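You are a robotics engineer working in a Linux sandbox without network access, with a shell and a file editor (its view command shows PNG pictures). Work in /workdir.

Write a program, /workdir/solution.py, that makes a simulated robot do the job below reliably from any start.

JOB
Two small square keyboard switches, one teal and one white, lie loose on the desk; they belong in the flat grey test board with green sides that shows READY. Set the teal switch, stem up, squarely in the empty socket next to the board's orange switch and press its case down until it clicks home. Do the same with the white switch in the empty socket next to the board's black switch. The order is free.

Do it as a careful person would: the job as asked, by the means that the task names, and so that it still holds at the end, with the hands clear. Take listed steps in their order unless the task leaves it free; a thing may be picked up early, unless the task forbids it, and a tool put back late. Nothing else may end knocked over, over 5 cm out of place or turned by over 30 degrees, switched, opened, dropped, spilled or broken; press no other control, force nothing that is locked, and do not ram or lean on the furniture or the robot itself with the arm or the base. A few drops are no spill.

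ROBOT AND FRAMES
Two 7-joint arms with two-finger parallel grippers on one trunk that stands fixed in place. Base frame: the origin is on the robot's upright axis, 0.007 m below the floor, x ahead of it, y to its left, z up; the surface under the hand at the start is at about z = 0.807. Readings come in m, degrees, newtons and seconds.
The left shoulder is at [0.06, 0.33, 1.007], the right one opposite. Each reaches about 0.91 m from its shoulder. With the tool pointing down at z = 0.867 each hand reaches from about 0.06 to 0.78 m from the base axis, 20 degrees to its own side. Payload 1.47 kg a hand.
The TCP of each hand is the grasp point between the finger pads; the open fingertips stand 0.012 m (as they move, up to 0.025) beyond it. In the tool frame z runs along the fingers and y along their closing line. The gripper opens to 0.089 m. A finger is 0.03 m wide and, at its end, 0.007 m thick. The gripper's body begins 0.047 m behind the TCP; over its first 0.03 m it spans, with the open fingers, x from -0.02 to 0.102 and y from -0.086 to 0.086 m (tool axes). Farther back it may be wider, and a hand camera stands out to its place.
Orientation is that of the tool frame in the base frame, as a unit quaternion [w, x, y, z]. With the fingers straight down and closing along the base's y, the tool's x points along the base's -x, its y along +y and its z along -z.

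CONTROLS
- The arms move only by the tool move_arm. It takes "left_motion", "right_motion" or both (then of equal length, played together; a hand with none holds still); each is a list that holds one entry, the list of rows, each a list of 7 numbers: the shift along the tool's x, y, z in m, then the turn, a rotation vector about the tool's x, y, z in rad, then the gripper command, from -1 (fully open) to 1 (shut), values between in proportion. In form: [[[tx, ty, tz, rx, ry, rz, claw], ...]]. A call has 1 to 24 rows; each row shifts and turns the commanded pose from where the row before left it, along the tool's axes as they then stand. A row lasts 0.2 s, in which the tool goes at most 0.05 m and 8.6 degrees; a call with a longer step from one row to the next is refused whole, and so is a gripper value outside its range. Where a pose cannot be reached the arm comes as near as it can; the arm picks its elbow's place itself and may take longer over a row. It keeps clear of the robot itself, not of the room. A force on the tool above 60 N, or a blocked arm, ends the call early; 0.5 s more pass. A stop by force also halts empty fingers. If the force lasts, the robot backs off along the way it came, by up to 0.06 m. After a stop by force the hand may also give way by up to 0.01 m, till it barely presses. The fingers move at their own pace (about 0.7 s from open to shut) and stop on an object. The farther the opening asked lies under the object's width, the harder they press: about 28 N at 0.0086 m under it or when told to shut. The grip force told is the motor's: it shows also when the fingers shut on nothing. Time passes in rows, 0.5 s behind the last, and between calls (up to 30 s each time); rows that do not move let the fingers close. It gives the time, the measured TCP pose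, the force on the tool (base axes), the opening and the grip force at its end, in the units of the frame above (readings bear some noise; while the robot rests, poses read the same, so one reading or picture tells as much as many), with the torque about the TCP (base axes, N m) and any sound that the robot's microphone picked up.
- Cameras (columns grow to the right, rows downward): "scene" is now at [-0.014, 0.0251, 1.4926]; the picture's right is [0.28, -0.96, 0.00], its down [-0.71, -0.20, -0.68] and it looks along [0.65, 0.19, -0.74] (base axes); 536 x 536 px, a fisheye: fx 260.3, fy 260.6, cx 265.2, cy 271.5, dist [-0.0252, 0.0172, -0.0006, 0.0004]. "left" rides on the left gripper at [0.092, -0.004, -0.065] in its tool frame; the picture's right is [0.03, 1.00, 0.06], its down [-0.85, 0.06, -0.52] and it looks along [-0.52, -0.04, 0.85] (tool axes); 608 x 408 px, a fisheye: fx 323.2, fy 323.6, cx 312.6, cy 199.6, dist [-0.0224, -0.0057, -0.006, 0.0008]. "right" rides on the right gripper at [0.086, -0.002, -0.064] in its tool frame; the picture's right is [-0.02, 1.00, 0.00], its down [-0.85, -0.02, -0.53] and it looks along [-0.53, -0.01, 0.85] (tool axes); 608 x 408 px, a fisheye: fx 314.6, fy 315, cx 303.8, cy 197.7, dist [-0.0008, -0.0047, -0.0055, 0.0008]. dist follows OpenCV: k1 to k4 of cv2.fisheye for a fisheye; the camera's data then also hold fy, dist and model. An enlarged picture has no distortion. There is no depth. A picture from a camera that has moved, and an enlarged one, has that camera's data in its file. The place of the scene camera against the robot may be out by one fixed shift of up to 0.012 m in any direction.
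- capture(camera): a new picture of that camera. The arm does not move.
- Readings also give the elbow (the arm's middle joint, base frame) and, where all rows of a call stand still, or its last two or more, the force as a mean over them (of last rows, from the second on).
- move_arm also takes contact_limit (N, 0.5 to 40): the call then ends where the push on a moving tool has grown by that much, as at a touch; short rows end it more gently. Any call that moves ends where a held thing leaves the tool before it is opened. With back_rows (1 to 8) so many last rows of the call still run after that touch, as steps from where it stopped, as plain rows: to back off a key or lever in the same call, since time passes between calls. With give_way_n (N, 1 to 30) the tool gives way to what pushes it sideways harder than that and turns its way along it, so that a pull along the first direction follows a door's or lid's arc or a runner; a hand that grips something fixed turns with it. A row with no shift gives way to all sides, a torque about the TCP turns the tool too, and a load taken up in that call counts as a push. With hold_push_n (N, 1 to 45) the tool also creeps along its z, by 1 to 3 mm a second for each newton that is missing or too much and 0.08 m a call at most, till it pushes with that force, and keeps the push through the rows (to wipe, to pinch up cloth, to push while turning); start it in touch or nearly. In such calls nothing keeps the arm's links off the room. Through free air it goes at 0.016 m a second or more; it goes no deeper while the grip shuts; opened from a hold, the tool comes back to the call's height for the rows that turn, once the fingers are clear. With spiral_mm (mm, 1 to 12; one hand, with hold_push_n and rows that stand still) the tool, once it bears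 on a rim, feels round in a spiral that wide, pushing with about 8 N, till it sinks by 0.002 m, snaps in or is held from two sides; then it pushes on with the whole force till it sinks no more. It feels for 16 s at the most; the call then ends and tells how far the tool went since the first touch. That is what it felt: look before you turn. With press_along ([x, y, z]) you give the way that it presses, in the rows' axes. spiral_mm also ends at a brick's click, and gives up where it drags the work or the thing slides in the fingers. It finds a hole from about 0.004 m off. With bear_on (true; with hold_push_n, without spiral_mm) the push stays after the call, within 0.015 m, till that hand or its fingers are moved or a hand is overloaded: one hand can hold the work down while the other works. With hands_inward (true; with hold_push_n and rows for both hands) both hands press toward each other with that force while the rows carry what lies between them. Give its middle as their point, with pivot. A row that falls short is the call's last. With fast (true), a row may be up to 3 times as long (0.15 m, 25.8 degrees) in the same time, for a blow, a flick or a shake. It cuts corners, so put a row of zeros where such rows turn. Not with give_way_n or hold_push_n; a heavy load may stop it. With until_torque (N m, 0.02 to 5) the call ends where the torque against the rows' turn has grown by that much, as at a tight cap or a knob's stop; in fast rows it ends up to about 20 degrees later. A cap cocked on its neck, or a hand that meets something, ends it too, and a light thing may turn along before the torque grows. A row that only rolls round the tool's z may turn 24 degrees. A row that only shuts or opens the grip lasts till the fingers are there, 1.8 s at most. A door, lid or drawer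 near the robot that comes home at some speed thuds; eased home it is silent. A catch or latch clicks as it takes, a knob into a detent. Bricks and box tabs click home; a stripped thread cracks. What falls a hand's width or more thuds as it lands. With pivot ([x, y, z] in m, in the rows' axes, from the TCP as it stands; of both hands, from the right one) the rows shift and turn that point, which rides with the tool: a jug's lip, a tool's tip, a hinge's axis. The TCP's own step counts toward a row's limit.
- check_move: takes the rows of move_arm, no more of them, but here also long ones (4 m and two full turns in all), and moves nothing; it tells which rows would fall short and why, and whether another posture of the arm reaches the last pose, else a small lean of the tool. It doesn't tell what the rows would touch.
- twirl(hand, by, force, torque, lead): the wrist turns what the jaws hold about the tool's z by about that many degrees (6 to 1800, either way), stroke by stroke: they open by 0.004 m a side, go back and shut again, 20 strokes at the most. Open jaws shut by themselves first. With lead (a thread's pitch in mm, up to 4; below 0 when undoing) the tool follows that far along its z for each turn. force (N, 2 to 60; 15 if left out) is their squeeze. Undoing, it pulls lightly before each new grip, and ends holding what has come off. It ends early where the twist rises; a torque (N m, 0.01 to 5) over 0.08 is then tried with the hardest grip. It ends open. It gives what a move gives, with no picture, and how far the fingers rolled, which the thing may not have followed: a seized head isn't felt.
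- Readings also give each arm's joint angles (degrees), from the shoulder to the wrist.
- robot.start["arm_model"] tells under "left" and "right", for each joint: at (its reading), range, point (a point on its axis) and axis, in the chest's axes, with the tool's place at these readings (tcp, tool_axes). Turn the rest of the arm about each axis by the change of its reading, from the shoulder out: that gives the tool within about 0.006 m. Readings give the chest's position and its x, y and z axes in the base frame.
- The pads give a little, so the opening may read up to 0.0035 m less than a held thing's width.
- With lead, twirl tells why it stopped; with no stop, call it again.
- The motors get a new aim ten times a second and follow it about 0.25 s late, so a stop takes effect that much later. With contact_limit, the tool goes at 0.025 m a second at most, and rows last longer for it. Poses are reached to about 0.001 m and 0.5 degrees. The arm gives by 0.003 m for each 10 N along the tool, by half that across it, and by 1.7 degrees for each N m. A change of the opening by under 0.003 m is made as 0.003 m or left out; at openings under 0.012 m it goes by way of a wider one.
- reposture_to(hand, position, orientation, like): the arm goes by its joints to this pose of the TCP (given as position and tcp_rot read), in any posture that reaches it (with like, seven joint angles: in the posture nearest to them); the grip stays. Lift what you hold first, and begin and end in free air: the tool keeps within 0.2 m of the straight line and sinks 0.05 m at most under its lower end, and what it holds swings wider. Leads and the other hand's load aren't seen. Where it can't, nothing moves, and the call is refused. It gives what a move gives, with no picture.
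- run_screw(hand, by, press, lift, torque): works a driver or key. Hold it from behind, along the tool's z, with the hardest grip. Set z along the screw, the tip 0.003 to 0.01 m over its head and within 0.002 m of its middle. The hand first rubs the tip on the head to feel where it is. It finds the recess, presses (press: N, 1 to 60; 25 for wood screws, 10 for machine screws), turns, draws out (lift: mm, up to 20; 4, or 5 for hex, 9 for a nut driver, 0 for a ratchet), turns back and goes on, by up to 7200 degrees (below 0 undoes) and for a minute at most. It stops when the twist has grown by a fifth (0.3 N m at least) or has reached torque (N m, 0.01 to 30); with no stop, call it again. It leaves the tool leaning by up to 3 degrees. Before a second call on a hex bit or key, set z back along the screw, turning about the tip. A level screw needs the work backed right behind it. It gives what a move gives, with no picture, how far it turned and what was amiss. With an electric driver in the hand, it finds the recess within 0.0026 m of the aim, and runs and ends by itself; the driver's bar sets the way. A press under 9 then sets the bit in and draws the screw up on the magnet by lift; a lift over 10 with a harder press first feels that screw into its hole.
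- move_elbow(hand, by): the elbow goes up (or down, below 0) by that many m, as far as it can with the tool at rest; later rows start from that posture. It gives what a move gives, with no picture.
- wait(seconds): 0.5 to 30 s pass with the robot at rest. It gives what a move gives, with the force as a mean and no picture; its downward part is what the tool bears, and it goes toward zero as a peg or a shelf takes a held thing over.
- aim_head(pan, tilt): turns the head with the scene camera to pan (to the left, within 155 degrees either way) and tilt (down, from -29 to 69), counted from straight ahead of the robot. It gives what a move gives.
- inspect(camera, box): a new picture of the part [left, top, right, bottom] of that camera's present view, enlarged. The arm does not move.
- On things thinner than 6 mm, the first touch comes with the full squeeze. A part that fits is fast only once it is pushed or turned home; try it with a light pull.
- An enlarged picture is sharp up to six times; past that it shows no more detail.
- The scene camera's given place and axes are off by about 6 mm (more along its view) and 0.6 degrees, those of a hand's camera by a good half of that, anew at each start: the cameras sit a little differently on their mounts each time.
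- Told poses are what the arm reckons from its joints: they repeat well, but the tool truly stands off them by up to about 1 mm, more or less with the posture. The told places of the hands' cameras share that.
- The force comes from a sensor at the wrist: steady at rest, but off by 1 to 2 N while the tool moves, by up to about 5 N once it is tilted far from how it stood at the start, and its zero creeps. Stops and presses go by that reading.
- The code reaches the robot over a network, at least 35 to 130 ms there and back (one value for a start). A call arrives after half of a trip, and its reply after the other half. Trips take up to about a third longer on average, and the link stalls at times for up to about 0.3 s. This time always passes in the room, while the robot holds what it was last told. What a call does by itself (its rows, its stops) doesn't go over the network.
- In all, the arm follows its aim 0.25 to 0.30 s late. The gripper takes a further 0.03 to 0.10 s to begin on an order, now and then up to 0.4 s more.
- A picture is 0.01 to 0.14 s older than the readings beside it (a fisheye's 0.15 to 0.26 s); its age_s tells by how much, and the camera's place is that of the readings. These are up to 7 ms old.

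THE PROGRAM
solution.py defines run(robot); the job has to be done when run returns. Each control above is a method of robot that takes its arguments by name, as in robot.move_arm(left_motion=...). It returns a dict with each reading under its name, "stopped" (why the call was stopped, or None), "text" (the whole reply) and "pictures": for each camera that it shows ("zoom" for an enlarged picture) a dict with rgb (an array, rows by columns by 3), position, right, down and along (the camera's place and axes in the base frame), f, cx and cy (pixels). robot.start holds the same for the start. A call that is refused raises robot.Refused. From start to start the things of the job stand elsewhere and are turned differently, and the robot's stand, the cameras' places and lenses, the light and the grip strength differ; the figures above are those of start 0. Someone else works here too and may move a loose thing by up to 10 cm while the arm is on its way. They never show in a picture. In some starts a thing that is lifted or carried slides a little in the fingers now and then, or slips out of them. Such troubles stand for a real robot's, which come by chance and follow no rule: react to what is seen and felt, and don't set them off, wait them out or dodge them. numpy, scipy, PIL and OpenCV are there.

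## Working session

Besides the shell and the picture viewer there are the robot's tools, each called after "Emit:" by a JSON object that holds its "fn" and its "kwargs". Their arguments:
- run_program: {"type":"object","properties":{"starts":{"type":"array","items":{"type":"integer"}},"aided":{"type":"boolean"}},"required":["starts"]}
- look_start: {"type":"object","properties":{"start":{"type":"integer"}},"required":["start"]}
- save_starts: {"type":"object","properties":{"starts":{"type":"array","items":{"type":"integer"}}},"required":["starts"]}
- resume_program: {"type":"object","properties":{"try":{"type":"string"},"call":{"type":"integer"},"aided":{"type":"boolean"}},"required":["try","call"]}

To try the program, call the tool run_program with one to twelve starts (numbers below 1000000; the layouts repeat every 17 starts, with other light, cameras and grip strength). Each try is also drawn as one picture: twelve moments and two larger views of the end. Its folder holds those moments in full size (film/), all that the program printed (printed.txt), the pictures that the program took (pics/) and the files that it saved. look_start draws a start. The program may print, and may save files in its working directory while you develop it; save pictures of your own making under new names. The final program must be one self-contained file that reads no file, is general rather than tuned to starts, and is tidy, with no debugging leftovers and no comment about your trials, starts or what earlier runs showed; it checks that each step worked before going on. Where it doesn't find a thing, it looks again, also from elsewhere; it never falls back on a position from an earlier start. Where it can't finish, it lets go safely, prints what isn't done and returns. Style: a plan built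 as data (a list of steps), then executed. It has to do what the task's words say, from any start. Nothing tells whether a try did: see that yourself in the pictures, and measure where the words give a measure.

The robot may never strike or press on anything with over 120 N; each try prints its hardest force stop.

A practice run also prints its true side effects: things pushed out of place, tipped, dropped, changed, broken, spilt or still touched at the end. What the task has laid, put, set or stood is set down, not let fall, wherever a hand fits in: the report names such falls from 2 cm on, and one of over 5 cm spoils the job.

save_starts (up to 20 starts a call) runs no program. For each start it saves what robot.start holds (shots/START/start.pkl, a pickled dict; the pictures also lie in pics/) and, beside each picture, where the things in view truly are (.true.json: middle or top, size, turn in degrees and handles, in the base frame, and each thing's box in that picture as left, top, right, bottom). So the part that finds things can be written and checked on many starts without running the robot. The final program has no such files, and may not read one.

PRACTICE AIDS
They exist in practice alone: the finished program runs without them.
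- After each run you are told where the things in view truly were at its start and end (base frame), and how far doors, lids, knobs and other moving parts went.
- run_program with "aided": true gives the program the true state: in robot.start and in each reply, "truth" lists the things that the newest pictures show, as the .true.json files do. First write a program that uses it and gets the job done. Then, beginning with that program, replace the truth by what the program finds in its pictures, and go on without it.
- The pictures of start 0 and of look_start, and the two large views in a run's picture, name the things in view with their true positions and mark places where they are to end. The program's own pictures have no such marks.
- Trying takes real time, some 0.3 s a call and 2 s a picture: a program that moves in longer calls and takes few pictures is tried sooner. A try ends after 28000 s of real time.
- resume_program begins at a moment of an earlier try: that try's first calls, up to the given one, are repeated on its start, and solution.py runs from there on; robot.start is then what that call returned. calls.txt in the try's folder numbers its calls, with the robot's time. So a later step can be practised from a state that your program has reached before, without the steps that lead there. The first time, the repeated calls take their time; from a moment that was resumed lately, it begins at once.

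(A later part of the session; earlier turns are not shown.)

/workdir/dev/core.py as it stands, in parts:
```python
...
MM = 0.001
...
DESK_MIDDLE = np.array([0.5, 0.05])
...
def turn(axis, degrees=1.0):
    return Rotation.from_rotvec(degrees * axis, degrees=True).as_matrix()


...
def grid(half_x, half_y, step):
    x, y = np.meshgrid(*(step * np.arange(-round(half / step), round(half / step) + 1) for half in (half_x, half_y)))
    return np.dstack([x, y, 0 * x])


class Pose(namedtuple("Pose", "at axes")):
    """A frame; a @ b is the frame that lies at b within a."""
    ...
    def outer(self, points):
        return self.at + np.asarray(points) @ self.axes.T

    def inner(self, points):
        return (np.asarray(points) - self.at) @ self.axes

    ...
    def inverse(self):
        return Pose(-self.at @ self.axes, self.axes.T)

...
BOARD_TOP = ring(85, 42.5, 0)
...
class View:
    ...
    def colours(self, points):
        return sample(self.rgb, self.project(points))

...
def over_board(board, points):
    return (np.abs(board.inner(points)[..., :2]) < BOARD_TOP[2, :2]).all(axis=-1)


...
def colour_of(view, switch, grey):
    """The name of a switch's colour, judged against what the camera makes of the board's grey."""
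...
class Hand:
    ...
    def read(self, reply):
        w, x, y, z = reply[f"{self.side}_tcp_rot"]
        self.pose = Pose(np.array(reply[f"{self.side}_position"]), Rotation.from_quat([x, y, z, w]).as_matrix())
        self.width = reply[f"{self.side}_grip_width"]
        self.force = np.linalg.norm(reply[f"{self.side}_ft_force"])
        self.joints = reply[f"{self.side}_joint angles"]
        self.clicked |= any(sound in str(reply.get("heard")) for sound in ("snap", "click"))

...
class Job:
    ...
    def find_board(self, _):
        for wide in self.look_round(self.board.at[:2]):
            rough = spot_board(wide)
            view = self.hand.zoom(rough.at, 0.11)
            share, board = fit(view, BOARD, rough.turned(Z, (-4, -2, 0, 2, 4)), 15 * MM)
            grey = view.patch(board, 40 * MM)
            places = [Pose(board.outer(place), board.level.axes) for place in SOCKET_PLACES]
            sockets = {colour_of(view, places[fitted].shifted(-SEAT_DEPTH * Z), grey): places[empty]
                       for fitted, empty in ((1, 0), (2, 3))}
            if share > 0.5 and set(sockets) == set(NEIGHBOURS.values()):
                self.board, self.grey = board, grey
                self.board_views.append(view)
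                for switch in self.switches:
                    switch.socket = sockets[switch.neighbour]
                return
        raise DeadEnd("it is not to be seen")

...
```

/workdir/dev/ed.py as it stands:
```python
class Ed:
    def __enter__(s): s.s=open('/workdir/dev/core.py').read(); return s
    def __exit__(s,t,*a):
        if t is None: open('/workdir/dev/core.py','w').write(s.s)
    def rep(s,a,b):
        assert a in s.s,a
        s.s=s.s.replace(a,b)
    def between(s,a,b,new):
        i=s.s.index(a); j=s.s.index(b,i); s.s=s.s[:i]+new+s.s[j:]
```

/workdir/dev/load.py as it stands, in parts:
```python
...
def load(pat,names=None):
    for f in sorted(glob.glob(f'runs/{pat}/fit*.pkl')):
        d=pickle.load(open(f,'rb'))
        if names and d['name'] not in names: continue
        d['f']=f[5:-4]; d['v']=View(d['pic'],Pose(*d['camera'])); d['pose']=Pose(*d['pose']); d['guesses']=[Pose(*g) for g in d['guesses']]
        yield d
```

```bash
cd /workdir && for s in 114 117 111; do echo == $s; sed -n '/DROP/,$p' runs/032_start$s/log.txt | grep "DROP\|SPOT\|would\|truth\|SETBACK\|WAY" | sed 's/\.0//g' | cut -c1-150; done; grep -B8 "does not reach" runs/032_start114/log.txt | cut -c1-230
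```

```text
== 114
DROP 1 [-92.5  -4.3   0. ] -22.282185203672363
SETBACK set the white switch in its socket dropped on purpose
  SPOT white wide [[-137, 41], [-56, 12], [-163, 140], [245, -1], [266, -42]]
  (would change [[-149, 45], [-62, 13], [35, -134], [-351, 147], [-150, -94]]
  (truth [[-59, 17, 6], [-18, 17, 6], [21, 17, 6], [-146, 40, -11]]
  WAY right cost 286 effort 36 from [ 569.3 -192.9  835.8] yaw -53 tilt 179 to [408.5 -61.5 855. ] yaw -33 tilt 180; switch tilt 1 -> 0
DROP 2 [29.2 18.1  0. ] -1086108297112473
SETBACK set the white switch in its socket dropped on purpose
  SPOT white wide [[106, 17], [-61, 14], [-15, -25], [-50, -27], [99, 296]]
  (would change [[102, 14], [-60, 12], [-125, -61], [-85, -38], [33, -133]]
  (truth [[21, 15, 5], [-18, 15, 5], [107, 14, -13], [-59, 15, 5]]
  WAY right cost 109 effort 109 from [366.2 -28.8 837.4] yaw -72 tilt 170 to [436.1  50.1 834.8] yaw -100 tilt 125; switch tilt 90 -> 26
  WAY right cost 22 effort 22 from [439.4  62.7 836.9] yaw -11 tilt 180 to [407.2 -63.3 856.2] yaw -33 tilt 180; switch tilt 0 -> 0
DROP 3 [61.2 19.2 -0.5] 0
SETBACK set the white switch in its socket the arm does not reach
  SPOT white wide [[103, -109], [141, 221], [-67, 19], [230, 76], [60, 15]]
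  (would change [[85, -181], [-61, 14], [129, -202], [9, -311], [-87, -37]]
  (truth [[103, -109, -11], [22, 15, 5], [-18, 15, 5], [-58, 15, 4]]
  WAY right cost 23 effort 23 from [441.1  62.9 837.7] yaw -10 tilt 180 to [408.  -63.5 856. ] yaw -33 tilt 180; switch tilt 0 -> 0
== 117
DROP 1 [-37.7 -53.5   0. ] -12.843883900959183
SETBACK set the white switch in its socket dropped on purpose
  SPOT white wide [[-96, -61], [-80, 142], [-56, 15], [-8, -24], [-213, -70]]
  (would change [[-93, -59], [-57, 16], [141, -13], [-102, 118], [131, 87]]
  (truth [[-62, 16, 6], [-23, 16, 5], [18, 16, 5], [-94, -58, -11]]
  WAY left cost 191 effort 191 from [ 423.  -155.2  827.9] yaw 60 tilt 180 to [453.5 127.9 826.7] yaw 100 tilt 180; switch tilt 89 -> 89
  WAY left cost 59 effort 59 from [447.8 154.1 820.8] yaw 99 tilt 125 to [453.6 127.7 828.4] yaw 100 tilt 170; switch tilt 89 -> 24
  WAY left cost 42 effort 42 from [453.9 134.1 825.8] yaw 11 tilt 179 to [460.3  18.3 846. ] yaw 53 tilt 180; switch tilt 1 -> 0
DROP 2 [25.5  2.5  0. ] -900367991128805
SETBACK set the white switch in its socket dropped on purpose
  SPOT white wide [[-2, -79], [-61, 17], [350, -158], [-51, -26], [45, 261]]
  (would change [[0, -83], [141, -13], [-57, 12], [131, 85], [-99, 116]]
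  (truth [[17, 16, 4], [-23, 16, 5], [-63, 16, 6], [-5, -84, -13]]
  WAY left cost 171 effort 171 from [505.1 -99.2 827.4] yaw 111 tilt 170 to [449.  153.9 821.6] yaw 100 tilt 125; switch tilt 144 -> 79
  WAY left cost 64 effort 64 from [452.3 129.6 826. ] yaw 102 tilt 170 to [449.  153.9 823.6] yaw 100 tilt 125; switch tilt 91 -> 26
  WAY left cost 42 effort 42 from [451.  140.3 825.7] yaw 10 tilt 179 to [460.6  18.6 846.5] yaw 53 tilt 180; switch tilt 1 -> 0
DROP 3 [54.8 11.1 -3.3] 0
SETBACK set the white switch in its socket dropped on purpose
  SPOT white wide [[-56, 15], [70, 268], [-23, -25], [346, -156], [-50, -25]]
  (would change [[141, -13], [-56, 12], [132, 86], [65, 12], [-95, 116]]
  (truth [[59, 15, 7], [18, 16, 5], [-23, 16, 5], [-62, 17, 5]]
  SPOT white change [[141, -13], [-56, 12], [132, 86], [65, 12], [-95, 116]]
  SPOT white wide [[32, 150], [97, 276], [29, 418], [-102, 101], [51, 238]]
  (would change [[141, -13], [-56, 12], [132, 86], [65, 12], [-95, 116]]
  (truth [[59, 15, 7], [18, 16, 5], [-23, 16, 5], [-62, 17, 5]]
  SPOT white change [[141, -13], [-56, 12], [132, 86], [65, 12], [-95, 116]]
  WAY left cost 148 effort 148 from [460.4  20.4 846.9] yaw -30 tilt 180 to [452.  136.8 830.2] yaw 100 tilt 180; switch tilt 23 -> 23
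  WAY left cost 42 effort 42 from [453.  140.6 826.3] yaw 10 tilt 179 to [460.6  18.1 846.3] yaw 53 tilt 180; switch tilt 1 -> 0
== 111
DROP 2 [46.6  2.8  0. ] -4.770394483320693
SETBACK set the white switch in its socket dropped on purpose
  SPOT white wide [[-212, 123], [291, 111], [348, 149], [56, -3], [-61, 17]]
  (would change [[-58, 20], [-27, 60], [62, 178], [43, 151], [64, 89]]
  (truth [[49, -7, 7], [19, 13, 4], [-21, 14, 4], [-61, 13, 5]]
  WAY left cost 45 effort 45 from [543.    1.7 845.2] yaw 13 tilt 179 to [555.9  20.9 845.4] yaw -8 tilt 180; switch tilt 1 -> 0
DROP 3 [64.1 12.7  2.7] 0
SETBACK set the white switch in its socket dropped on purpose
  SPOT white wide [[291, 110], [352, 149], [-68, -51], [113, -221], [-63, 17]]
  (would change [[45, 155], [76, 218], [120, 32], [67, 21], [-58, 19]]
  (truth [[62, 13, 8], [19, 13, 4], [-21, 13, 5], [-61, 13, 5]]
  SPOT white change [[45, 155], [76, 218], [120, 32], [67, 21], [-58, 19]]
  WAY left cost 114 effort 114 from [558.9  20.7 847.9] yaw 39 tilt 180 to [478.3 115.4 828.7] yaw 100 tilt 180; switch tilt 18 -> 18
  WAY left cost 51 effort 51 from [479.2 118.2 824.9] yaw 7 tilt 179 to [555.9  21.4 845.5] yaw -8 tilt 180; switch tilt 1 -> 0
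  fit30 SWITCH 0.97 at [440.   63.1 805.8] yaw -10.8 tilt 0.4 d [-0.3  0.1 -0.3] [ 0. -0. -0.] err [1.  0.2 0. ] yaw 0.2 truetilt 0
    144 r 1  197.5 [0.4402, 0.063, 0.8367] F [-0.1, 0.0, -0.3] w 0.0148 25.7 J [57, 24, -12, 109, 6, 48, -127]  
STEP set the white switch in its socket
    145 r 4  198.9 [0.4405, 0.0636, 0.8772] F [0.0, -0.3, -1.1] w 0.0148 25.8 J [56, 20, -11, 107, 4, 53, -126]  
DROP 3 [61.2 19.2 -0.5] 0
    146 r 23  204.0 [0.4091, -0.0444, 0.8753] F [-0.2, 0.1, -0.4] w 0.0148 26.2 J [-28, 104, 115, 122, -89, 118, -175]  
    147 r 4  205.6 [0.4101, -0.045, 0.8765] F [0.2, 0.2, -0.6] w 0.0148 26.0 J [-28, 104, 115, 122, -89, 118, -175]  
    148 r 4  206.4 [0.4101, -0.0449, 0.8764] F [0.0, 0.2, -0.6] w 0.0148 25.7 J [-28, 104, 115, 122, -89, 118, -175]  
SETBACK set the white switch in its socket the arm does not reach
```

```bash
cd /workdir && python3 - <<'E'
import sys; sys.path.insert(0,'dev')
from ed import Ed
with Ed() as e:
    e.between('def over_board(','def colour_of(','''def over_board(board, points, margin=0.0):
    return (np.abs(board.inner(points)[..., :2]) < BOARD_TOP[2, :2] + margin).all(axis=-1)


def spot_switches(view, colour, near, board, before=None):
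    """The places round that point where a patch of a switch's size and colour stands out from a plain ground.

    Given an earlier view of the board, only patches that are new on it or beside it count.
    """
    places = grid(0.38, 0.46, 2 * MM) + [*DESK_MIDDLE, board.at[2] - 5 * MM]
    shades = np.log(view.colours(places) + 20)
    likely = 1 / (1 + (np.linalg.norm(places[..., :2] - near, axis=2) / 0.25) ** 2 + 2 * over_board(board, places))
    if before:
        shades -= np.log(before.colours(places) + 20)
        likely = over_board(board, places, 30 * MM)
    weights = {"teal": [(-1, 0.6, 0.4)], "white": [(-0.4, 0, 1), (-1, 0.2, 1)]}[colour]
    tones = cv2.blur(shades, (5, 5)) @ np.float32(weights).T
    circle = [np.rint(11 * turn(Z, angle)[0, :2]).astype(int) for angle in range(0, 360, 30)]
    around = np.sort([np.roll(tones, step, (0, 1)) for step in circle], axis=0)
    standing = likely * ((tones - around[-2]) / (around[-2] - around[3] + 0.1)).max(axis=2)
    peaks = (standing == cv2.dilate(standing, np.ones((15, 15)))) & (standing > 0.1)
    return places[peaks][np.argsort(-standing[peaks])[:5]]


''')
E
cat dev/load.py; cat > dev/t46.py <<'E'
import sys
sys.path.insert(0,'dev')
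from load import *
import os
first={};ims=[]
for d in load(sys.argv[1],['BOARD']):
    if d['share']<=.5: continue
    k=os.path.dirname(d['f'])
    if k not in first: first[k]=d; continue
    b=d['pose']
    T=[b.inner(t['centre'])*1000 for t in d['truth'] if t['name']=='hot-swap switch']
    T=[np.rint(t[:2]).astype(int).tolist() for t in T if abs(t[0])<125 and abs(t[1])<80 and not (t[0]<25 and abs(t[1]-15)<4 and t[0]>-65)]
    if not T: continue
    P=spot_switches(d['v'],'white',b.at[:2],b,first[k]['v'])
    print(d['f'],T,np.rint(b.inner(P)[:,:2]*1000).astype(int).tolist())
    g=b.outer(grid(.115,.072,MM/1.5))[::-1]
    a,c=d['v'].colours(g),first[k]['v'].colours(g)
    ims.append(np.vstack([np.uint8(a),np.uint8(np.clip(128+250*np.log((a+20)/(c+20)),0,255))])[...,::-1])
while len(ims)%5: ims.append(ims[0]*0)
cv2.imwrite('dev/a.png',np.vstack([np.hstack(ims[i:i+5]) for i in range(0,len(ims),5)]))
E
python3 dev/t46.py '032*'
```

```text
import sys; sys.path.insert(0,'dev')
import core
from core import *
import pickle,glob
np.set_printoptions(suppress=True,precision=2,linewidth=190)
def load(pat,names=None):
    for f in sorted(glob.glob(f'runs/{pat}/fit*.pkl')):
        d=pickle.load(open(f,'rb'))
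        if names and d['name'] not in names: continue
        d['f']=f[5:-4]; d['v']=View(d['pic'],Pose(*d['camera'])); d['pose']=Pose(*d['pose']); d['guesses']=[Pose(*g) for g in d['guesses']]
        yield d
032_start111/fit019 [[-27, 76]] [[-57, 19], [-5, -24], [17, 11], [-64, -20], [-28, 11]]
032_start111/fit024 [[-26, 77]] [[-57, 20], [-5, -24], [-66, -20], [17, 12], [-30, 13]]
032_start111/fit029 [[49, -7]] [[-58, 20], [58, 0], [-5, -25], [-27, 60], [-31, 16]]
032_start111/fit043 [[62, 13]] [[-58, 19], [67, 21], [-5, -24], [-30, 64], [-24, 12]]
032_start114/fit021 [[107, 14]] [[-60, 12], [102, 14], [-14, 13], [27, 13], [67, 11]]
032_start117/fit016 [[-94, -58]] [[-57, 16], [-93, -59], [14, 13], [-26, 15], [-3, -28]]
032_start117/fit046 [[59, 15]] [[-56, 12], [65, 12], [-26, 16], [-5, -29], [13, 17]]
```

View /workdir/dev/a.png

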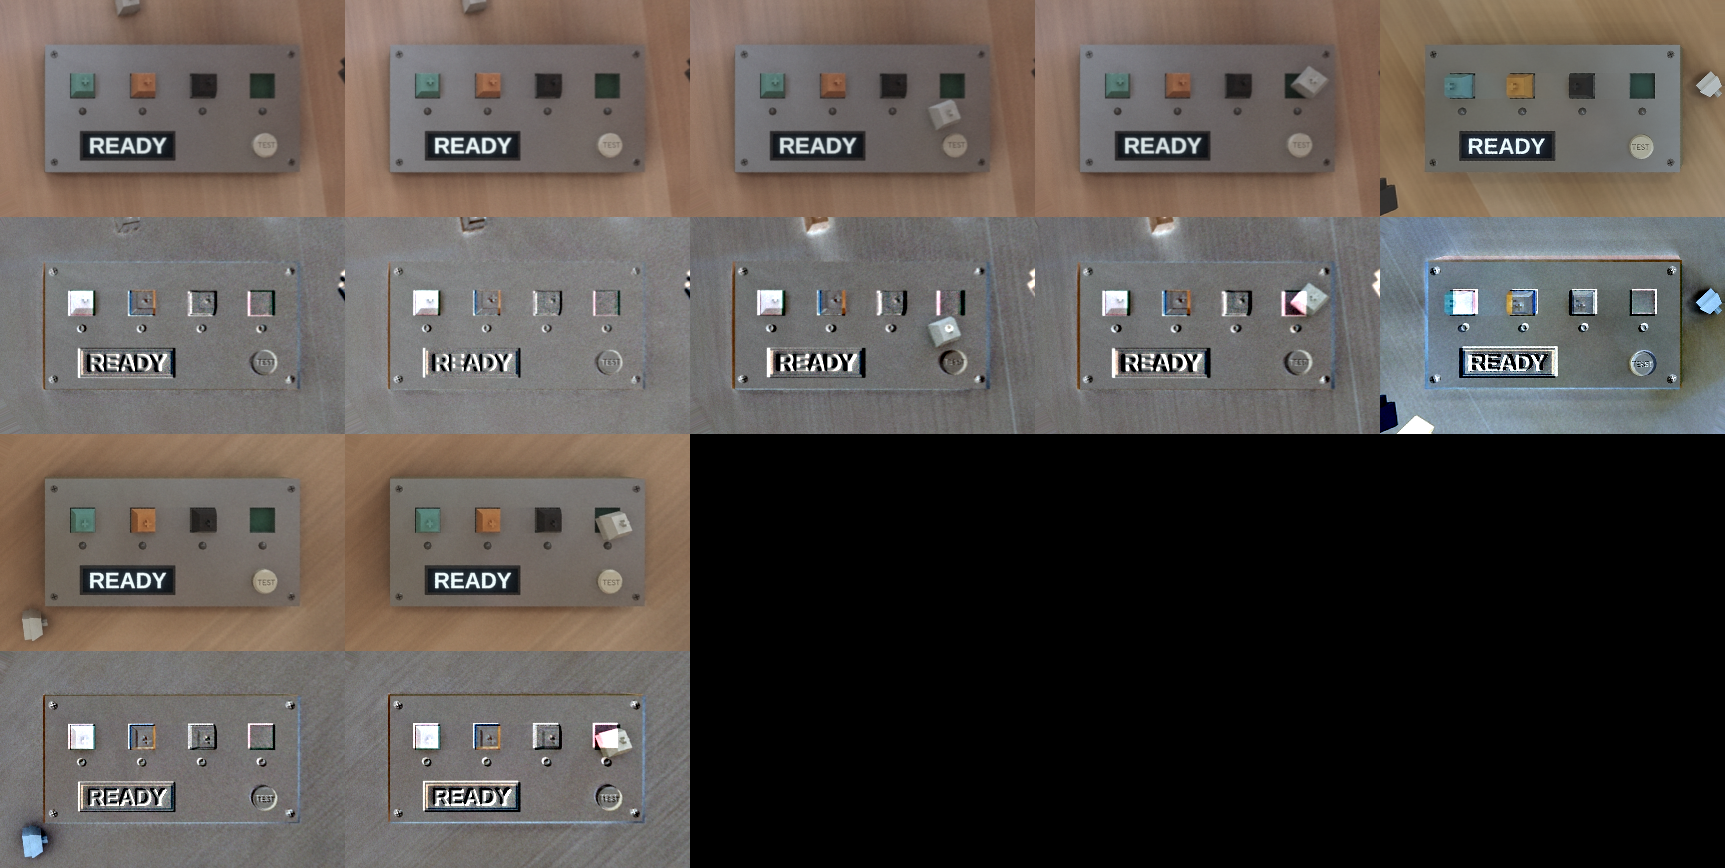

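```bash
cd /workdir && python3 - <<'E'
import sys; sys.path.insert(0,'dev')
from ed import Ed
with Ed() as e:
    e.rep('[*DESK_MIDDLE, board.at[2] - 5 * MM]','[*DESK_MIDDLE, board.at[2] + (2 if before else -5) * MM]')
    e.rep('''                self.board, self.grey = board, grey
                self.board_views.append(view)
''','''                for earlier in self.board_views:
                    earlier.camera = board @ self.board.inverse @ earlier.camera
                self.board_views.append(view)
                self.board, self.grey = board, grey
''')
s=open('dev/t46.py').read()
s=s.replace("    b=d['pose']\n","    b=d['pose']; first[k]['v'].camera=b@first[k]['pose'].inverse@Pose(*first[k]['camera'])\n")
open('dev/t46.py','w').write(s)
E
python3 dev/t46.py '032*'; sed -n '/DROP 3/,$p' runs/032_start117/log.txt | grep -v "would\|truth" | sed -e 's/ d \[[^]]*\] \[[^]]*\]//' | grep "SWITCH\|SPOT" | cut -c1-150 | sed -n '17,32p;48,62p'
```

```text
032_start111/fit019 [[-27, 76]] [[-63, 19], [67, 71], [115, 19], [-87, 44], [-45, -25]]
032_start111/fit024 [[-26, 77]] [[-59, 17], [71, 72], [115, 19], [-45, -25], [106, 66]]
032_start111/fit029 [[49, -7]] [[-59, 18], [56, -1], [-27, 59], [66, 72], [114, 32]]
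032_start111/fit043 [[62, 13]] [[64, 18], [-63, 17], [-29, 60], [114, 31], [68, 71]]
032_start114/fit021 [[107, 14]] [[-59, 13], [105, 14], [56, -18], [17, 21], [-71, 50]]
032_start117/fit016 [[-94, -58]] [[-58, 18], [-93, -59], [-23, 17], [-104, 11], [15, 14]]
032_start117/fit046 [[59, 15]] [[-60, 17], [64, 13], [54, -47], [-17, -23], [-44, -23]]
  fit61 SWITCH 0.20 at [541.5  61.4 805.2] yaw -173.1 tilt 126.8 err [ 74.9  43.6 -22.7] yaw 34.9 truetilt 24
  fit62 SWITCH 0.25 at [549.   56.8 794.8] yaw 165.0 tilt 127.3 err [ 82.5  39.8 -33.1] yaw 13.0 truetilt 24
  fit63 SWITCH 0.75 at [387.8 -76.6 812.7] yaw 52.7 tilt 0.9 err [2.7 1.3 0.9] yaw -0.3 truetilt 0
  fit64 SWITCH 0.09 at [458.9 136.7 796.1] yaw 79.5 tilt 2.3 err [ -1.4 119.5 -18.7] yaw 17.5 truetilt 24
  fit65 SWITCH 0.13 at [450.6 133.2 825.3] yaw 102.8 tilt 164.0 err [-10.  118.4  -5.6] yaw 40.8 truetilt 24
  fit66 SWITCH 0.11 at [442.2 123.6 823.5] yaw 11.7 tilt 90.0 err [ -9.8 108.2   0.5] yaw 39.7 truetilt 24
  fit67 SWITCH 0.38 at [457.8  17.7 818.5] yaw 52.4 tilt 9.9 err [-3.3 -0.2  3.6] yaw -9.6 truetilt 24
  fit68 SWITCH 0.57 at [463.5  17.3 824. ] yaw 72.0 tilt 163.2 err [ 4.5  2.5 -6.8] yaw 10.0 truetilt 24
  fit69 SWITCH 0.55 at [461.6  18.2 823.2] yaw -17.1 tilt 142.2 err [ 6.6  1.6 -6.3] yaw 10.9 truetilt 24
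  fit70 SWITCH 0.00 at [289.  -42.9 816. ] yaw -0.0 tilt 0.0 err [-96.   35.1   4.2] yaw 37.0 truetilt 0
  fit71 SWITCH 0.00 at [286.7 -42.9 816.4] yaw -0.0 tilt 18.0 err [-95.8  35.1   4.2] yaw 37.0 truetilt 0
  fit72 SWITCH 0.00 at [286.7 -42.9 816.4] yaw 21.0 tilt 18.0 err [-95.8  35.1   4.2] yaw -32.0 truetilt 0
  SPOT white wide [[32.0, 150.0], [97.0, 276.0], [29.0, 418.0], [-102.0, 101.0], [51.0, 238.0]]
  fit73 SWITCH 0.22 at [347.1  70.5 813.5] yaw -0.1 tilt 2.4 err [-87.2  85.5   1.7] yaw 36.9 truetilt 0
  fit74 SWITCH 0.34 at [341.6  83.  816.1] yaw 90.1 tilt 164.3 err [-92.  100.2 -11.7] yaw 37.1 truetilt 0
  fit75 SWITCH 0.31 at [338.7  80.6 825.4] yaw 92.9 tilt 145.5 err [-99.6  97.3  -1.4] yaw 39.9 truetilt 0
  fit90 SWITCH 0.17 at [541.9  56.8 816.8] yaw 7.4 tilt 161.7 err [ 82.9  42.1 -13.9] yaw 35.4 truetilt 24
  fit91 SWITCH 0.00 at [396.4 -71.5 814.9] yaw -0.0 tilt 0.0 err [11.4  6.5  3.1] yaw 37.0 truetilt 0
  fit92 SWITCH 0.00 at [394.  -71.5 815.3] yaw -0.0 tilt 18.0 err [11.6  6.5  3.1] yaw 37.0 truetilt 0
  fit93 SWITCH 0.00 at [394.  -71.5 815.3] yaw 21.0 tilt 18.0 err [11.6  6.5  3.1] yaw -32.0 truetilt 0
  fit94 SWITCH 0.04 at [450.  129.8 809.7] yaw -0.6 tilt 1.4 err [-10.2 112.7  -5.1] yaw 27.4 truetilt 24
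  fit95 SWITCH 0.09 at [448.2 126.4 813.7] yaw 179.7 tilt 89.8 err [-20.  109.5  -9.3] yaw 27.7 truetilt 24
  fit96 SWITCH 0.10 at [450.7 135.5 796.1] yaw -173.5 tilt 71.8 err [-17.1 118.6 -24.3] yaw 34.5 truetilt 24
  fit97 SWITCH 0.39 at [458.8  19.3 805. ] yaw 60.7 tilt 3.2 err [-0.8  2.2 -9.8] yaw -1.3 truetilt 24
  fit98 SWITCH 0.43 at [462.4  19.8 840. ] yaw 60.9 tilt 177.8 err [2.8 2.8 8.8] yaw -1.1 truetilt 24
  fit99 SWITCH 0.75 at [461.6  17.5 815.8] yaw 152.1 tilt 23.3 err [0.4 3.5 0.4] yaw 0.1 truetilt 24
  fit101 SWITCH 0.82 at [462.7  14.  816.1] yaw 151.7 tilt 24.8 err [1.4 0.1 0.5] yaw -0.3 truetilt 24
  fit102 SWITCH 0.88 at [461.9  14.1 815.8] yaw 151.6 tilt 24.8 err [0.5 0.2 0.2] yaw -0.4 truetilt 24
  fit103 SWITCH 0.90 at [452.9 141.1 795.9] yaw 10.4 tilt 0.9 err [-0.1  1.   0.1] yaw 0.4 truetilt 0
  fit105 SWITCH 0.90 at [454.1 140.1 796.1] yaw 10.5 tilt 1.1 err [0.9 0.  0.3] yaw 0.5 truetilt 0
  fit106 SWITCH 0.87 at [453.  140.  795.7] yaw 10.5 tilt 1.1 err [-0.1 -0.1 -0.1] yaw 0.5 truetilt 0
```

```bash
cd /workdir && cp dev/core.py solution.py && python3 -m pyflakes solution.py 2>&1 | head; awk 'length>120' solution.py | wc -l; grep -n -i "truth\|open(\|pickle\|imwrite" solution.py; python3 dev/t40.py | tr '\n' ';'; diff dev/core_v3.py solution.py | grep -c '^[<>]'
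```

```text
python3.13: No module named pyflakes
0
0 0 [0, 1];3 3 [0, 1];8 8 [0, 1];9 9 [0, 1];10 10 [0, 1];11 11 [0, 1];12 12 [0, 1];13 13 [None, 1];14 14 [0, None];31 14 [0, 1];34 0 [0, 1];35 1 [0, 1];36 2 [0, 1];37 3 [0, 1];38 4 [0, 1];39 5 [0, 1];40 6 [0, 1];43 9 [0, 1];103 1 [1, 0];104 2 [0, 1];105 3 [0, 1];107 5 [0, 1];108 6 [0, 1];109 7 [0, 1];110 8 [0, 1];111 9 [0, 1];112 10 [0, 1];113 11 [0, 1];114 12 [0, 1];115 13 [4, 4];116 14 [0, 0];117 15 [0, 1];118 16 [0, 0];120 1 [0, 0];121 2 [0, 1];122 3 [0, 1];46
```

Emit:
{"fn": "run_program", "kwargs": {"starts": [123,124,125,126,127,128,129,130,131,132,133,134]}}

```text
start 123: the program ran to its end; ended at 111 s after 83 calls; force stops 0; side effects: none; picture: runs/033_start123/film.png
truly, at the start (base frame, m): hot-swap board middle [0.432, -0.015, 0.817], turned 71.0 degrees; hot-swap switch middle [0.411, -0.029, 0.831], turned 71.0 degrees; hot-swap switch middle [0.424, 0.009, 0.831], turned 71.0 degrees; mouse middle [0.564, 0.4, 0.83], turned -96.0 degrees; hot-swap board test button middle [0.475, 0.034, 0.829], slid to -0.0 (shut 0.0, open 0.002); mouse scroll wheel middle [0.593, 0.39, 0.837], turned to 0.0 degrees (shut 0.0, open 360.0); desk keyboard second control key middle [0.539, 0.545, 0.836], slid to -0.0 (shut 0.0, open 0.004); hot-swap switch middle [0.447, 0.158, 0.815], turned -89.0 degrees; desk keyboard menu key middle [0.536, 0.569, 0.836], slid to -0.0 (shut 0.0, open 0.004); hot-swap switch middle [0.533, 0.165, 0.815], turned -81.0 degrees; desk keyboard second shift key middle [0.556, 0.562, 0.836], slid to -0.0 (shut 0.0, open 0.004); desk keyboard enter key middle [0.575, 0.56, 0.836], slid to -0.0 (shut 0.0, open 0.004); desk keyboard backslash key middle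 [0.595, 0.555, 0.836], slid to -0.0 (shut 0.0, open 0.004); desk keyboard function key middle [0.532, 0.592, 0.836], slid to -0.0 (shut 0.0, open 0.004); desk keyboard slash key middle [0.551, 0.597, 0.836], slid to -0.0 (shut 0.0, open 0.004); desk keyboard backspace key middle [0.613, 0.563, 0.837], slid to -0.0 (shut 0.0, open 0.004)
truly, at the end (base frame, m): hot-swap board middle [0.432, -0.015, 0.817], turned 71.0 degrees; computer glass door middle [0.579, -0.373, 0.932], turned to 0.0 degrees (shut 0.0, open 100.0); computer power button middle [0.596, -0.514, 1.067], slid to -0.0 (shut 0.0, open 0.002); hot-swap switch middle [0.399, -0.067, 0.832], turned -109.0 degrees; desk standing height button middle [0.291, -0.145, 0.744], slid to -0.0 (shut 0.0, open 0.002); mouse middle [0.564, 0.4, 0.83], turned -96.0 degrees; desk sitting height button middle [0.288, -0.116, 0.744], slid to -0.0 (shut 0.0, open 0.002); hot-swap switch middle [0.438, 0.046, 0.832], turned -108.0 degrees; hot-swap switch middle [0.412, -0.029, 0.832], turned 71.0 degrees; desk down button middle [0.285, -0.087, 0.744], slid to -0.0 (shut 0.0, open 0.002); desk keyboard second control key middle [0.539, 0.545, 0.836], slid to -0.0 (shut 0.0, open 0.004); desk keyboard menu key middle [0.536, 0.569, 0.836], slid to -0.0 (shut 0.0, open 0.004); desk up button middle [0.282, -0.058, 0.744], slid to -0.0 (shut 0.0, open 0.002); hot-swap switch middle [0.425, 0.009, 0.832], turned 71.0 degrees; desk keyboard second shift key middle [0.556, 0.562, 0.836], slid to -0.0 (shut 0.0, open 0.004); hot-swap board test button middle [0.475, 0.034, 0.829], slid to -0.0 (shut 0.0, open 0.002)
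truly, parts that move: hot-swap board test button slides from 0 (shut) to 2 (open) mm: -0 at the start, -0 to -0 on the way, -0 at the end; mouse scroll wheel turns from 0 (shut) to 360 (open) degrees: 0 at the start, 0 to 0 on the way, 0 at the end; desk keyboard second control key slides from 0 (shut) to 4 (open) mm: -0 at the start, -0 to -0 on the way, -0 at the end; desk keyboard menu key slides from 0 (shut) to 4 (open) mm: -0 at the start, -0 to -0 on the way, -0 at the end; desk keyboard second shift key slides from 0 (shut) to 4 (open) mm: -0 at the start, -0 to -0 on the way, -0 at the end; desk keyboard enter key slides from 0 (shut) to 4 (open) mm: -0 at the start, -0 to -0 on the way, -0 at the end; desk keyboard backslash key slides from 0 (shut) to 4 (open) mm: -0 at the start, -0 to -0 on the way, -0 at the end; desk keyboard function key slides from 0 (shut) to 4 (open) mm: -0 at the start, -0 to -0 on the way, -0 at the end
Done: seating the teal switch next to the orange one.
Done: seating the white switch next to the black one.

start 124: the program ran to its end; ended at 96 s after 79 calls; force stops 0; side effects: none; picture: runs/033_start124/film.png
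truly, at the start (base frame, m): hot-swap board middle [0.424, -0.042, 0.809], turned 34.0 degrees; hot-swap switch middle [0.399, -0.04, 0.823], turned 34.0 degrees; hot-swap switch middle [0.433, -0.018, 0.823], turned 34.0 degrees; hot-swap switch middle [0.427, 0.133, 0.807], turned -79.0 degrees; hot-swap board test button middle [0.488, -0.03, 0.821], slid to -0.0 (shut 0.0, open 0.002); hot-swap switch middle [0.536, 0.16, 0.807], turned -87.0 degrees; mouse middle [0.551, 0.382, 0.822], turned -95.0 degrees; desk down button middle [0.28, -0.109, 0.736], slid to -0.0 (shut 0.0, open 0.002); desk standing height button middle [0.287, -0.167, 0.736], slid to -0.0 (shut 0.0, open 0.002); desk keyboard second control key middle [0.524, 0.527, 0.828], slid to -0.0 (shut 0.0, open 0.004); computer glass door middle [0.578, -0.391, 0.924], turned to 0.0 degrees (shut 0.0, open 100.0); desk keyboard menu key middle [0.521, 0.55, 0.828], slid to -0.0 (shut 0.0, open 0.004); desk keyboard second shift key middle [0.541, 0.544, 0.828], slid to -0.0 (shut 0.0, open 0.004); desk keyboard enter key middle [0.56, 0.542, 0.828], slid to -0.0 (shut 0.0, open 0.004); mini radio tuning dial middle [0.811, 0.227, 1.01], turned to 0.0 degrees (shut 0.0, open 270.0); desk keyboard backslash key middle [0.58, 0.538, 0.828], slid to -0.0 (shut 0.0, open 0.004)
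truly, at the end (base frame, m): hot-swap board middle [0.426, -0.042, 0.809], turned 33.0 degrees; computer glass door middle [0.578, -0.391, 0.924], turned to 0.0 degrees (shut 0.0, open 100.0); computer power button middle [0.598, -0.531, 1.059], slid to -0.0 (shut 0.0, open 0.002); mouse middle [0.551, 0.382, 0.822], turned -95.0 degrees; desk standing height button middle [0.287, -0.167, 0.736], slid to -0.0 (shut 0.0, open 0.002); hot-swap switch middle [0.367, -0.062, 0.824], turned -56.0 degrees; desk sitting height button middle [0.283, -0.138, 0.736], slid to -0.0 (shut 0.0, open 0.002); desk keyboard second control key middle [0.524, 0.527, 0.828], slid to -0.0 (shut 0.0, open 0.004); hot-swap switch middle [0.401, -0.04, 0.824], turned 33.0 degrees; desk down button middle [0.28, -0.109, 0.736], slid to -0.0 (shut 0.0, open 0.002); desk keyboard menu key middle [0.521, 0.55, 0.828], slid to -0.0 (shut 0.0, open 0.004); desk keyboard second shift key middle [0.541, 0.544, 0.828], slid to -0.0 (shut 0.0, open 0.004); desk keyboard function key middle [0.517, 0.574, 0.828], slid to -0.0 (shut 0.0, open 0.004); desk up button middle [0.276, -0.081, 0.736], slid to -0.0 (shut 0.0, open 0.002); wrist rest middle [0.403, 0.64, 0.811], turned -81.0 degrees; desk keyboard enter key middle [0.56, 0.542, 0.828], slid to -0.0 (shut 0.0, open 0.004)
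truly, parts that move: hot-swap board test button slides from 0 (shut) to 2 (open) mm: -0 at the start, -0 to -0 on the way, -0 at the end; desk down button slides from 0 (shut) to 2 (open) mm: -0 at the start, -0 to -0 on the way, -0 at the end; desk standing height button slides from 0 (shut) to 2 (open) mm: -0 at the start, -0 to -0 on the way, -0 at the end; desk keyboard second control key slides from 0 (shut) to 4 (open) mm: -0 at the start, -0 to -0 on the way, -0 at the end; computer glass door turns from 0 (shut) to 100 (open) degrees: 0 at the start, 0 to 0 on the way, 0 at the end; desk keyboard menu key slides from 0 (shut) to 4 (open) mm: -0 at the start, -0 to -0 on the way, -0 at the end; desk keyboard second shift key slides from 0 (shut) to 4 (open) mm: -0 at the start, -0 to -0 on the way, -0 at the end; desk keyboard enter key slides from 0 (shut) to 4 (open) mm: -0 at the start, -0 to -0 on the way, -0 at the end
Done: seating the teal switch next to the orange one.
Done: seating the white switch next to the black one.

start 125: the program ran to its end; ended at 132 s after 110 calls; force stops 0; side effects: none; picture: runs/033_start125/film.png
truly, at the start (base frame, m): hot-swap board middle [0.382, -0.061, 0.811], turned -72.0 degrees; hot-swap switch middle [0.402, -0.075, 0.825], turned -72.0 degrees; hot-swap board test button middle [0.376, -0.125, 0.823], slid to -0.0 (shut 0.0, open 0.002); hot-swap switch middle [0.39, -0.037, 0.825], turned -72.0 degrees; hot-swap switch middle [0.404, 0.127, 0.809], turned -85.0 degrees; hot-swap switch middle [0.502, 0.142, 0.809], turned -84.0 degrees; computer glass door middle [0.536, -0.4, 0.926], turned to 0.0 degrees (shut 0.0, open 100.0); mouse middle [0.54, 0.374, 0.824],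 turned -97.0 degrees; mouse scroll wheel middle [0.569, 0.363, 0.831], turned to 0.0 degrees (shut 0.0, open 360.0); desk keyboard second control key middle [0.519, 0.519, 0.83], slid to -0.0 (shut 0.0, open 0.004); monitor power button middle [0.773, 0.311, 1.012], slid to -0.0 (shut 0.0, open 0.002); desk keyboard menu key middle [0.516, 0.543, 0.83], slid to -0.0 (shut 0.0, open 0.004); desk keyboard second shift key middle [0.536, 0.535, 0.83], slid to -0.0 (shut 0.0, open 0.004); desk keyboard enter key middle [0.556, 0.533, 0.83], slid to -0.0 (shut 0.0, open 0.004); desk keyboard backslash key middle [0.575, 0.528, 0.83], slid to -0.0 (shut 0.0, open 0.004); mini radio tuning dial middle [0.793, 0.208, 1.012], turned to 0.0 degrees (shut 0.0, open 270.0)
truly, at the end (base frame, m): hot-swap board middle [0.383, -0.06, 0.811], turned -72.0 degrees; computer glass door middle [0.536, -0.4, 0.926], turned to 0.0 degrees (shut 0.0, open 100.0); hot-swap board test button middle [0.378, -0.125, 0.823], slid to -0.0 (shut 0.0, open 0.002); hot-swap switch middle [0.416, -0.113, 0.826], turned -73.0 degrees; mouse middle [0.54, 0.374, 0.824], turned -97.0 degrees; desk standing height button middle [0.254, -0.164, 0.738], slid to -0.0 (shut 0.0, open 0.002); hot-swap switch middle [0.404, -0.075, 0.826], turned -72.0 degrees; desk keyboard second control key middle [0.519, 0.519, 0.83], slid to -0.0 (shut 0.0, open 0.004); desk sitting height button middle [0.252, -0.135, 0.738], slid to -0.0 (shut 0.0, open 0.002); desk keyboard menu key middle [0.516, 0.543, 0.83], slid to -0.0 (shut 0.0, open 0.004); hot-swap switch middle [0.391, -0.037, 0.826], turned -72.0 degrees; desk down button middle [0.249, -0.106, 0.738], slid to -0.0 (shut 0.0, open 0.002); desk keyboard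 second shift key middle [0.536, 0.535, 0.83], slid to -0.0 (shut 0.0, open 0.004); desk keyboard function key middle [0.513, 0.566, 0.83], slid to -0.0 (shut 0.0, open 0.004); desk keyboard enter key middle [0.556, 0.533, 0.83], slid to -0.0 (shut 0.0, open 0.004); wrist rest middle [0.403, 0.637, 0.813], turned -83.0 degrees
truly, parts that move: hot-swap board test button slides from 0 (shut) to 2 (open) mm: -0 at the start, -0 to -0 on the way, -0 at the end; computer glass door turns from 0 (shut) to 100 (open) degrees: 0 at the start, 0 to 0 on the way, 0 at the end; mouse scroll wheel turns from 0 (shut) to 360 (open) degrees: 0 at the start, 0 to 0 on the way, 0 at the end; desk keyboard second control key slides from 0 (shut) to 4 (open) mm: -0 at the start, -0 to -0 on the way, -0 at the end; monitor power button slides from 0 (shut) to 2 (open) mm: -0 at the start, -0 to -0 on the way, -0 at the end; desk keyboard menu key slides from 0 (shut) to 4 (open) mm: -0 at the start, -0 to -0 on the way, -0 at the end; desk keyboard second shift key slides from 0 (shut) to 4 (open) mm: -0 at the start, -0 to -0 on the way, -0 at the end; desk keyboard enter key slides from 0 (shut) to 4 (open) mm: -0 at the start, -0 to -0 on the way, -0 at the end
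Could not set the teal switch in its socket: it slipped out of the fingers
Done: seating the teal switch next to the orange one.
Done: seating the white switch next to the black one.

start 126: the program ran to its end; ended at 108 s after 81 calls; force stops 0; side effects: none; picture: runs/033_start126/film.png
truly, at the start (base frame, m): hot-swap board middle [0.448, -0.06, 0.816], turned -34.0 degrees; hot-swap board test button middle [0.484, -0.115, 0.828], slid to -0.0 (shut 0.0, open 0.002); hot-swap switch middle [0.473, -0.059, 0.831], turned -34.0 degrees; hot-swap switch middle [0.44, -0.037, 0.831], turned -34.0 degrees; hot-swap switch middle [0.429, 0.128, 0.814], turned -88.0 degrees; hot-swap switch middle [0.523, 0.137, 0.814], turned -83.0 degrees; mouse middle [0.552, 0.372, 0.829], turned -96.0 degrees; mouse scroll wheel middle [0.581, 0.362, 0.836], turned to 0.0 degrees (shut 0.0, open 360.0); computer glass door middle [0.566, -0.402, 0.931], turned to 0.0 degrees (shut 0.0, open 100.0); desk keyboard second control key middle [0.528, 0.516, 0.836], slid to -0.0 (shut 0.0, open 0.004); monitor power button middle [0.786, 0.314, 1.018], slid to -0.0 (shut 0.0, open 0.002); mini radio tuning dial middle [0.809, 0.212, 1.017], turned to 0.0 degrees (shut 0.0, open 270.0); mini radio power button middle [0.818, 0.201, 0.983], slid to -0.0 (shut 0.0, open 0.002); desk keyboard menu key middle [0.524, 0.54, 0.836], slid to -0.0 (shut 0.0, open 0.004); desk keyboard second shift key middle [0.544, 0.533, 0.835], slid to -0.0 (shut 0.0, open 0.004); desk keyboard enter key middle [0.564, 0.531, 0.835], slid to -0.0 (shut 0.0, open 0.004)
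truly, at the end (base frame, m): hot-swap board middle [0.449, -0.06, 0.816], turned -34.0 degrees; computer glass door middle [0.566, -0.402, 0.931], turned to 0.0 degrees (shut 0.0, open 100.0); desk standing height button middle [0.278, -0.173, 0.743], slid to -0.0 (shut 0.0, open 0.002); mouse middle [0.552, 0.372, 0.829], turned -96.0 degrees; desk sitting height button middle [0.275, -0.144, 0.743], slid to -0.0 (shut 0.0, open 0.002); hot-swap board test button middle [0.485, -0.114, 0.828], slid to -0.0 (shut 0.0, open 0.002); desk keyboard second control key middle [0.528, 0.516, 0.836], slid to -0.0 (shut 0.0, open 0.004); desk down button middle [0.272, -0.115, 0.743], slid to -0.0 (shut 0.0, open 0.002); desk keyboard menu key middle [0.524, 0.54, 0.836], slid to -0.0 (shut 0.0, open 0.004); desk keyboard second shift key middle [0.544, 0.533, 0.835], slid to -0.0 (shut 0.0, open 0.004); desk up button middle [0.269, -0.086, 0.743], slid to -0.0 (shut 0.0, open 0.002); desk keyboard function key middle [0.521, 0.564, 0.836], slid to -0.0 (shut 0.0, open 0.004); hot-swap switch middle [0.474, -0.059, 0.831], turned -34.0 degrees; hot-swap switch middle [0.441, -0.036, 0.831], turned -34.0 degrees; wrist rest middle [0.409, 0.632, 0.818], turned -82.0 degrees; hot-swap switch middle [0.507, -0.081, 0.831], turned -35.0 degrees
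truly, parts that move: hot-swap board test button slides from 0 (shut) to 2 (open) mm: -0 at the start, -0 to -0 on the way, -0 at the end; mouse scroll wheel turns from 0 (shut) to 360 (open) degrees: 0 at the start, 0 to 0 on the way, 0 at the end; computer glass door turns from 0 (shut) to 100 (open) degrees: 0 at the start, 0 to 0 on the way, 0 at the end; desk keyboard second control key slides from 0 (shut) to 4 (open) mm: -0 at the start, -0 to -0 on the way, -0 at the end; monitor power button slides from 0 (shut) to 2 (open) mm: -0 at the start, -0 to -0 on the way, -0 at the end; mini radio tuning dial turns from 0 (shut) to 270 (open) degrees: 0 at the start, 0 to 0 on the way, 0 at the end; mini radio power button slides from 0 (shut) to 2 (open) mm: -0 at the start, -0 to -0 on the way, -0 at the end; desk keyboard menu key slides from 0 (shut) to 4 (open) mm: -0 at the start, -0 to -0 on the way, -0 at the end
Done: seating the teal switch next to the orange one.
Done: seating the white switch next to the black one.

start 127: the program ran to its end; ended at 110 s after 80 calls; force stops 0; side effects: none; picture: runs/033_start127/film.png
truly, at the start (base frame, m): hot-swap board middle [0.438, -0.143, 0.806], turned -16.0 degrees; hot-swap switch middle [0.423, -0.124, 0.821], turned -16.0 degrees; hot-swap switch middle [0.462, -0.134, 0.821], turned -16.0 degrees; hot-swap board test button middle [0.489, -0.184, 0.818], slid to -0.0 (shut 0.0, open 0.002); hot-swap switch middle [0.439, 0.128, 0.804], turned -90.0 degrees; hot-swap switch middle [0.532, 0.132, 0.804], turned -84.0 degrees; computer glass door middle [0.566, -0.403, 0.921], turned to 0.0 degrees (shut 0.0, open 100.0); mouse middle [0.569, 0.37, 0.819], turned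 -97.0 degrees; mouse scroll wheel middle [0.597, 0.36, 0.826], turned to 0.0 degrees (shut 0.0, open 360.0); monitor power button middle [0.801, 0.308, 1.008], slid to -0.0 (shut 0.0, open 0.002); computer power button middle [0.58, -0.544, 1.056], slid to -0.0 (shut 0.0, open 0.002); mini radio tuning dial middle [0.821, 0.205, 1.007], turned to 0.0 degrees (shut 0.0, open 270.0); desk keyboard second control key middle [0.547, 0.516, 0.826], slid to -0.0 (shut 0.0, open 0.004); desk keyboard menu key middle [0.544, 0.539, 0.826], slid to -0.0 (shut 0.0, open 0.004); desk keyboard second shift key middle [0.564, 0.532, 0.825], slid to -0.0 (shut 0.0, open 0.004); toadstool figure middle [0.854, 0.232, 1.096], turned -65.0 degrees
truly, at the end (base frame, m): hot-swap board middle [0.439, -0.144, 0.806], turned -16.0 degrees; computer glass door middle [0.566, -0.403, 0.921], turned to 0.0 degrees (shut 0.0, open 100.0); hot-swap switch middle [0.386, -0.113, 0.821], turned -106.0 degrees; hot-swap switch middle [0.425, -0.124, 0.821], turned -16.0 degrees; hot-swap board test button middle [0.49, -0.185, 0.818], slid to -0.0 (shut 0.0, open 0.002); hot-swap switch middle [0.463, -0.135, 0.821], turned -16.0 degrees; desk standing height button middle [0.283, -0.168, 0.733], slid to -0.0 (shut 0.0, open 0.002); hot-swap switch middle [0.501, -0.147, 0.821], turned -106.0 degrees; mouse middle [0.569, 0.37, 0.819], turned -97.0 degrees; desk sitting height button middle [0.281, -0.139, 0.733], slid to -0.0 (shut 0.0, open 0.002); desk down button middle [0.278, -0.111, 0.733], slid to -0.0 (shut 0.0, open 0.002); desk keyboard second control key middle [0.547, 0.516, 0.826], slid to -0.0 (shut 0.0, open 0.004); desk keyboard menu key middle [0.544, 0.539, 0.826], slid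 to -0.0 (shut 0.0, open 0.004); desk up button middle [0.276, -0.082, 0.733], slid to -0.0 (shut 0.0, open 0.002); desk keyboard second shift key middle [0.564, 0.532, 0.825], slid to -0.0 (shut 0.0, open 0.004); desk keyboard function key middle [0.541, 0.563, 0.826], slid to -0.0 (shut 0.0, open 0.004)
truly, parts that move: hot-swap board test button slides from 0 (shut) to 2 (open) mm: -0 at the start, -0 to -0 on the way, -0 at the end; computer glass door turns from 0 (shut) to 100 (open) degrees: 0 at the start, 0 to 0 on the way, 0 at the end; mouse scroll wheel turns from 0 (shut) to 360 (open) degrees: 0 at the start, 0 to 0 on the way, 0 at the end; monitor power button slides from 0 (shut) to 2 (open) mm: -0 at the start, -0 to -0 on the way, -0 at the end; computer power button slides from 0 (shut) to 2 (open) mm: -0 at the start, -0 to -0 on the way, -0 at the end; mini radio tuning dial turns from 0 (shut) to 270 (open) degrees: 0 at the start, 0 to 0 on the way, 0 at the end; desk keyboard second control key slides from 0 (shut) to 4 (open) mm: -0 at the start, -0 to -0 on the way, -0 at the end; desk keyboard menu key slides from 0 (shut) to 4 (open) mm: -0 at the start, -0 to -0 on the way, -0 at the end
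Done: seating the teal switch next to the orange one.
Done: seating the white switch next to the black one.

start 128: the program ran to its end; ended at 198 s after 155 calls; force stops 0; side effects: none; picture: runs/033_start128/film.png
truly, at the start (base frame, m): hot-swap board middle [0.492, 0.014, 0.804], turned -8.0 degrees; hot-swap board test button middle [0.548, -0.019, 0.816], slid to -0.0 (shut 0.0, open 0.002); mouse middle [0.623, 0.32, 0.817], turned -102.0 degrees; hot-swap switch middle [0.474, 0.031, 0.819], turned -8.0 degrees; hot-swap switch middle [0.514, 0.026, 0.819], turned -8.0 degrees; mouse scroll wheel middle [0.651, 0.307, 0.824], turned to -0.0 degrees (shut 0.0, open 360.0); desk keyboard second control key middle [0.614, 0.467, 0.824], slid to -0.0 (shut 0.0, open 0.004); desk keyboard menu key middle [0.614, 0.49, 0.824], slid to -0.0 (shut 0.0, open 0.004); desk keyboard second shift key middle [0.633, 0.481, 0.823], slid to -0.0 (shut 0.0, open 0.004); desk keyboard function key middle [0.613, 0.514, 0.824], slid to -0.0 (shut 0.0, open 0.004); desk keyboard enter key middle [0.652, 0.477, 0.823], slid to -0.0 (shut 0.0, open 0.004); desk keyboard slash key middle [0.632, 0.517, 0.823], slid to -0.0 (shut 0.0, open 0.004); desk keyboard backslash key middle [0.671, 0.471, 0.824], slid to -0.0 (shut 0.0, open 0.004); desk keyboard second alt key middle [0.612, 0.538, 0.824], slid to -0.0 (shut 0.0, open 0.004); hot-swap switch middle [0.478, 0.094, 0.802], turned -87.0 degrees; desk keyboard quote key middle [0.651, 0.508, 0.823], slid to -0.0 (shut 0.0, open 0.004)
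truly, at the end (base frame, m): hot-swap board middle [0.492, 0.013, 0.804], turned -8.0 degrees; computer glass door middle [0.552, -0.45, 0.919], turned to 0.0 degrees (shut 0.0, open 100.0); desk standing height button middle [0.291, -0.191, 0.731], slid to -0.0 (shut 0.0, open 0.002); desk sitting height button middle [0.291, -0.162, 0.731], slid to -0.0 (shut 0.0, open 0.002); desk down button middle [0.291, -0.133, 0.731], slid to -0.0 (shut 0.0, open 0.002); desk up button middle [0.292, -0.104, 0.731], slid to -0.0 (shut 0.0, open 0.002); hot-swap switch middle [0.435, 0.036, 0.819], turned -98.0 degrees; mouse middle [0.623, 0.32, 0.817], turned -102.0 degrees; desk keyboard second control key middle [0.614, 0.467, 0.824], slid to -0.0 (shut 0.0, open 0.004); hot-swap switch middle [0.475, 0.031, 0.819], turned -8.0 degrees; wrist rest middle [0.509, 0.594, 0.806], turned -88.0 degrees; desk keyboard menu key middle [0.614, 0.49, 0.824], slid to -0.0 (shut 0.0, open 0.004)
truly, parts that move: hot-swap board test button slides from 0 (shut) to 2 (open) mm: -0 at the start, -0 to -0 on the way, -0 at the end; mouse scroll wheel turns from 0 (shut) to 360 (open) degrees: -0 at the start, -0 to -0 on the way, -0 at the end; desk keyboard second control key slides from 0 (shut) to 4 (open) mm: -0 at the start, -0 to -0 on the way, -0 at the end; desk keyboard menu key slides from 0 (shut) to 4 (open) mm: -0 at the start, -0 to -0 on the way, -0 at the end; desk keyboard second shift key slides from 0 (shut) to 4 (open) mm: -0 at the start, -0 to -0 on the way, -0 at the end; desk keyboard function key slides from 0 (shut) to 4 (open) mm: -0 at the start, -0 to -0 on the way, -0 at the end; desk keyboard enter key slides from 0 (shut) to 4 (open) mm: -0 at the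 start, -0 to -0 on the way, -0 at the end; desk keyboard slash key slides from 0 (shut) to 4 (open) mm: -0 at the start, -0 to -0 on the way, -0 at the end
Could not set the teal switch in its socket: it slipped out of the fingers
Could not set the white switch in its socket: it slipped out of the fingers
Done: seating the teal switch next to the orange one.
Done: seating the white switch next to the black one.

start 129: the program ran to its end; ended at 128 s after 82 calls; force stops 0; side effects: none; picture: runs/033_start129/film.png
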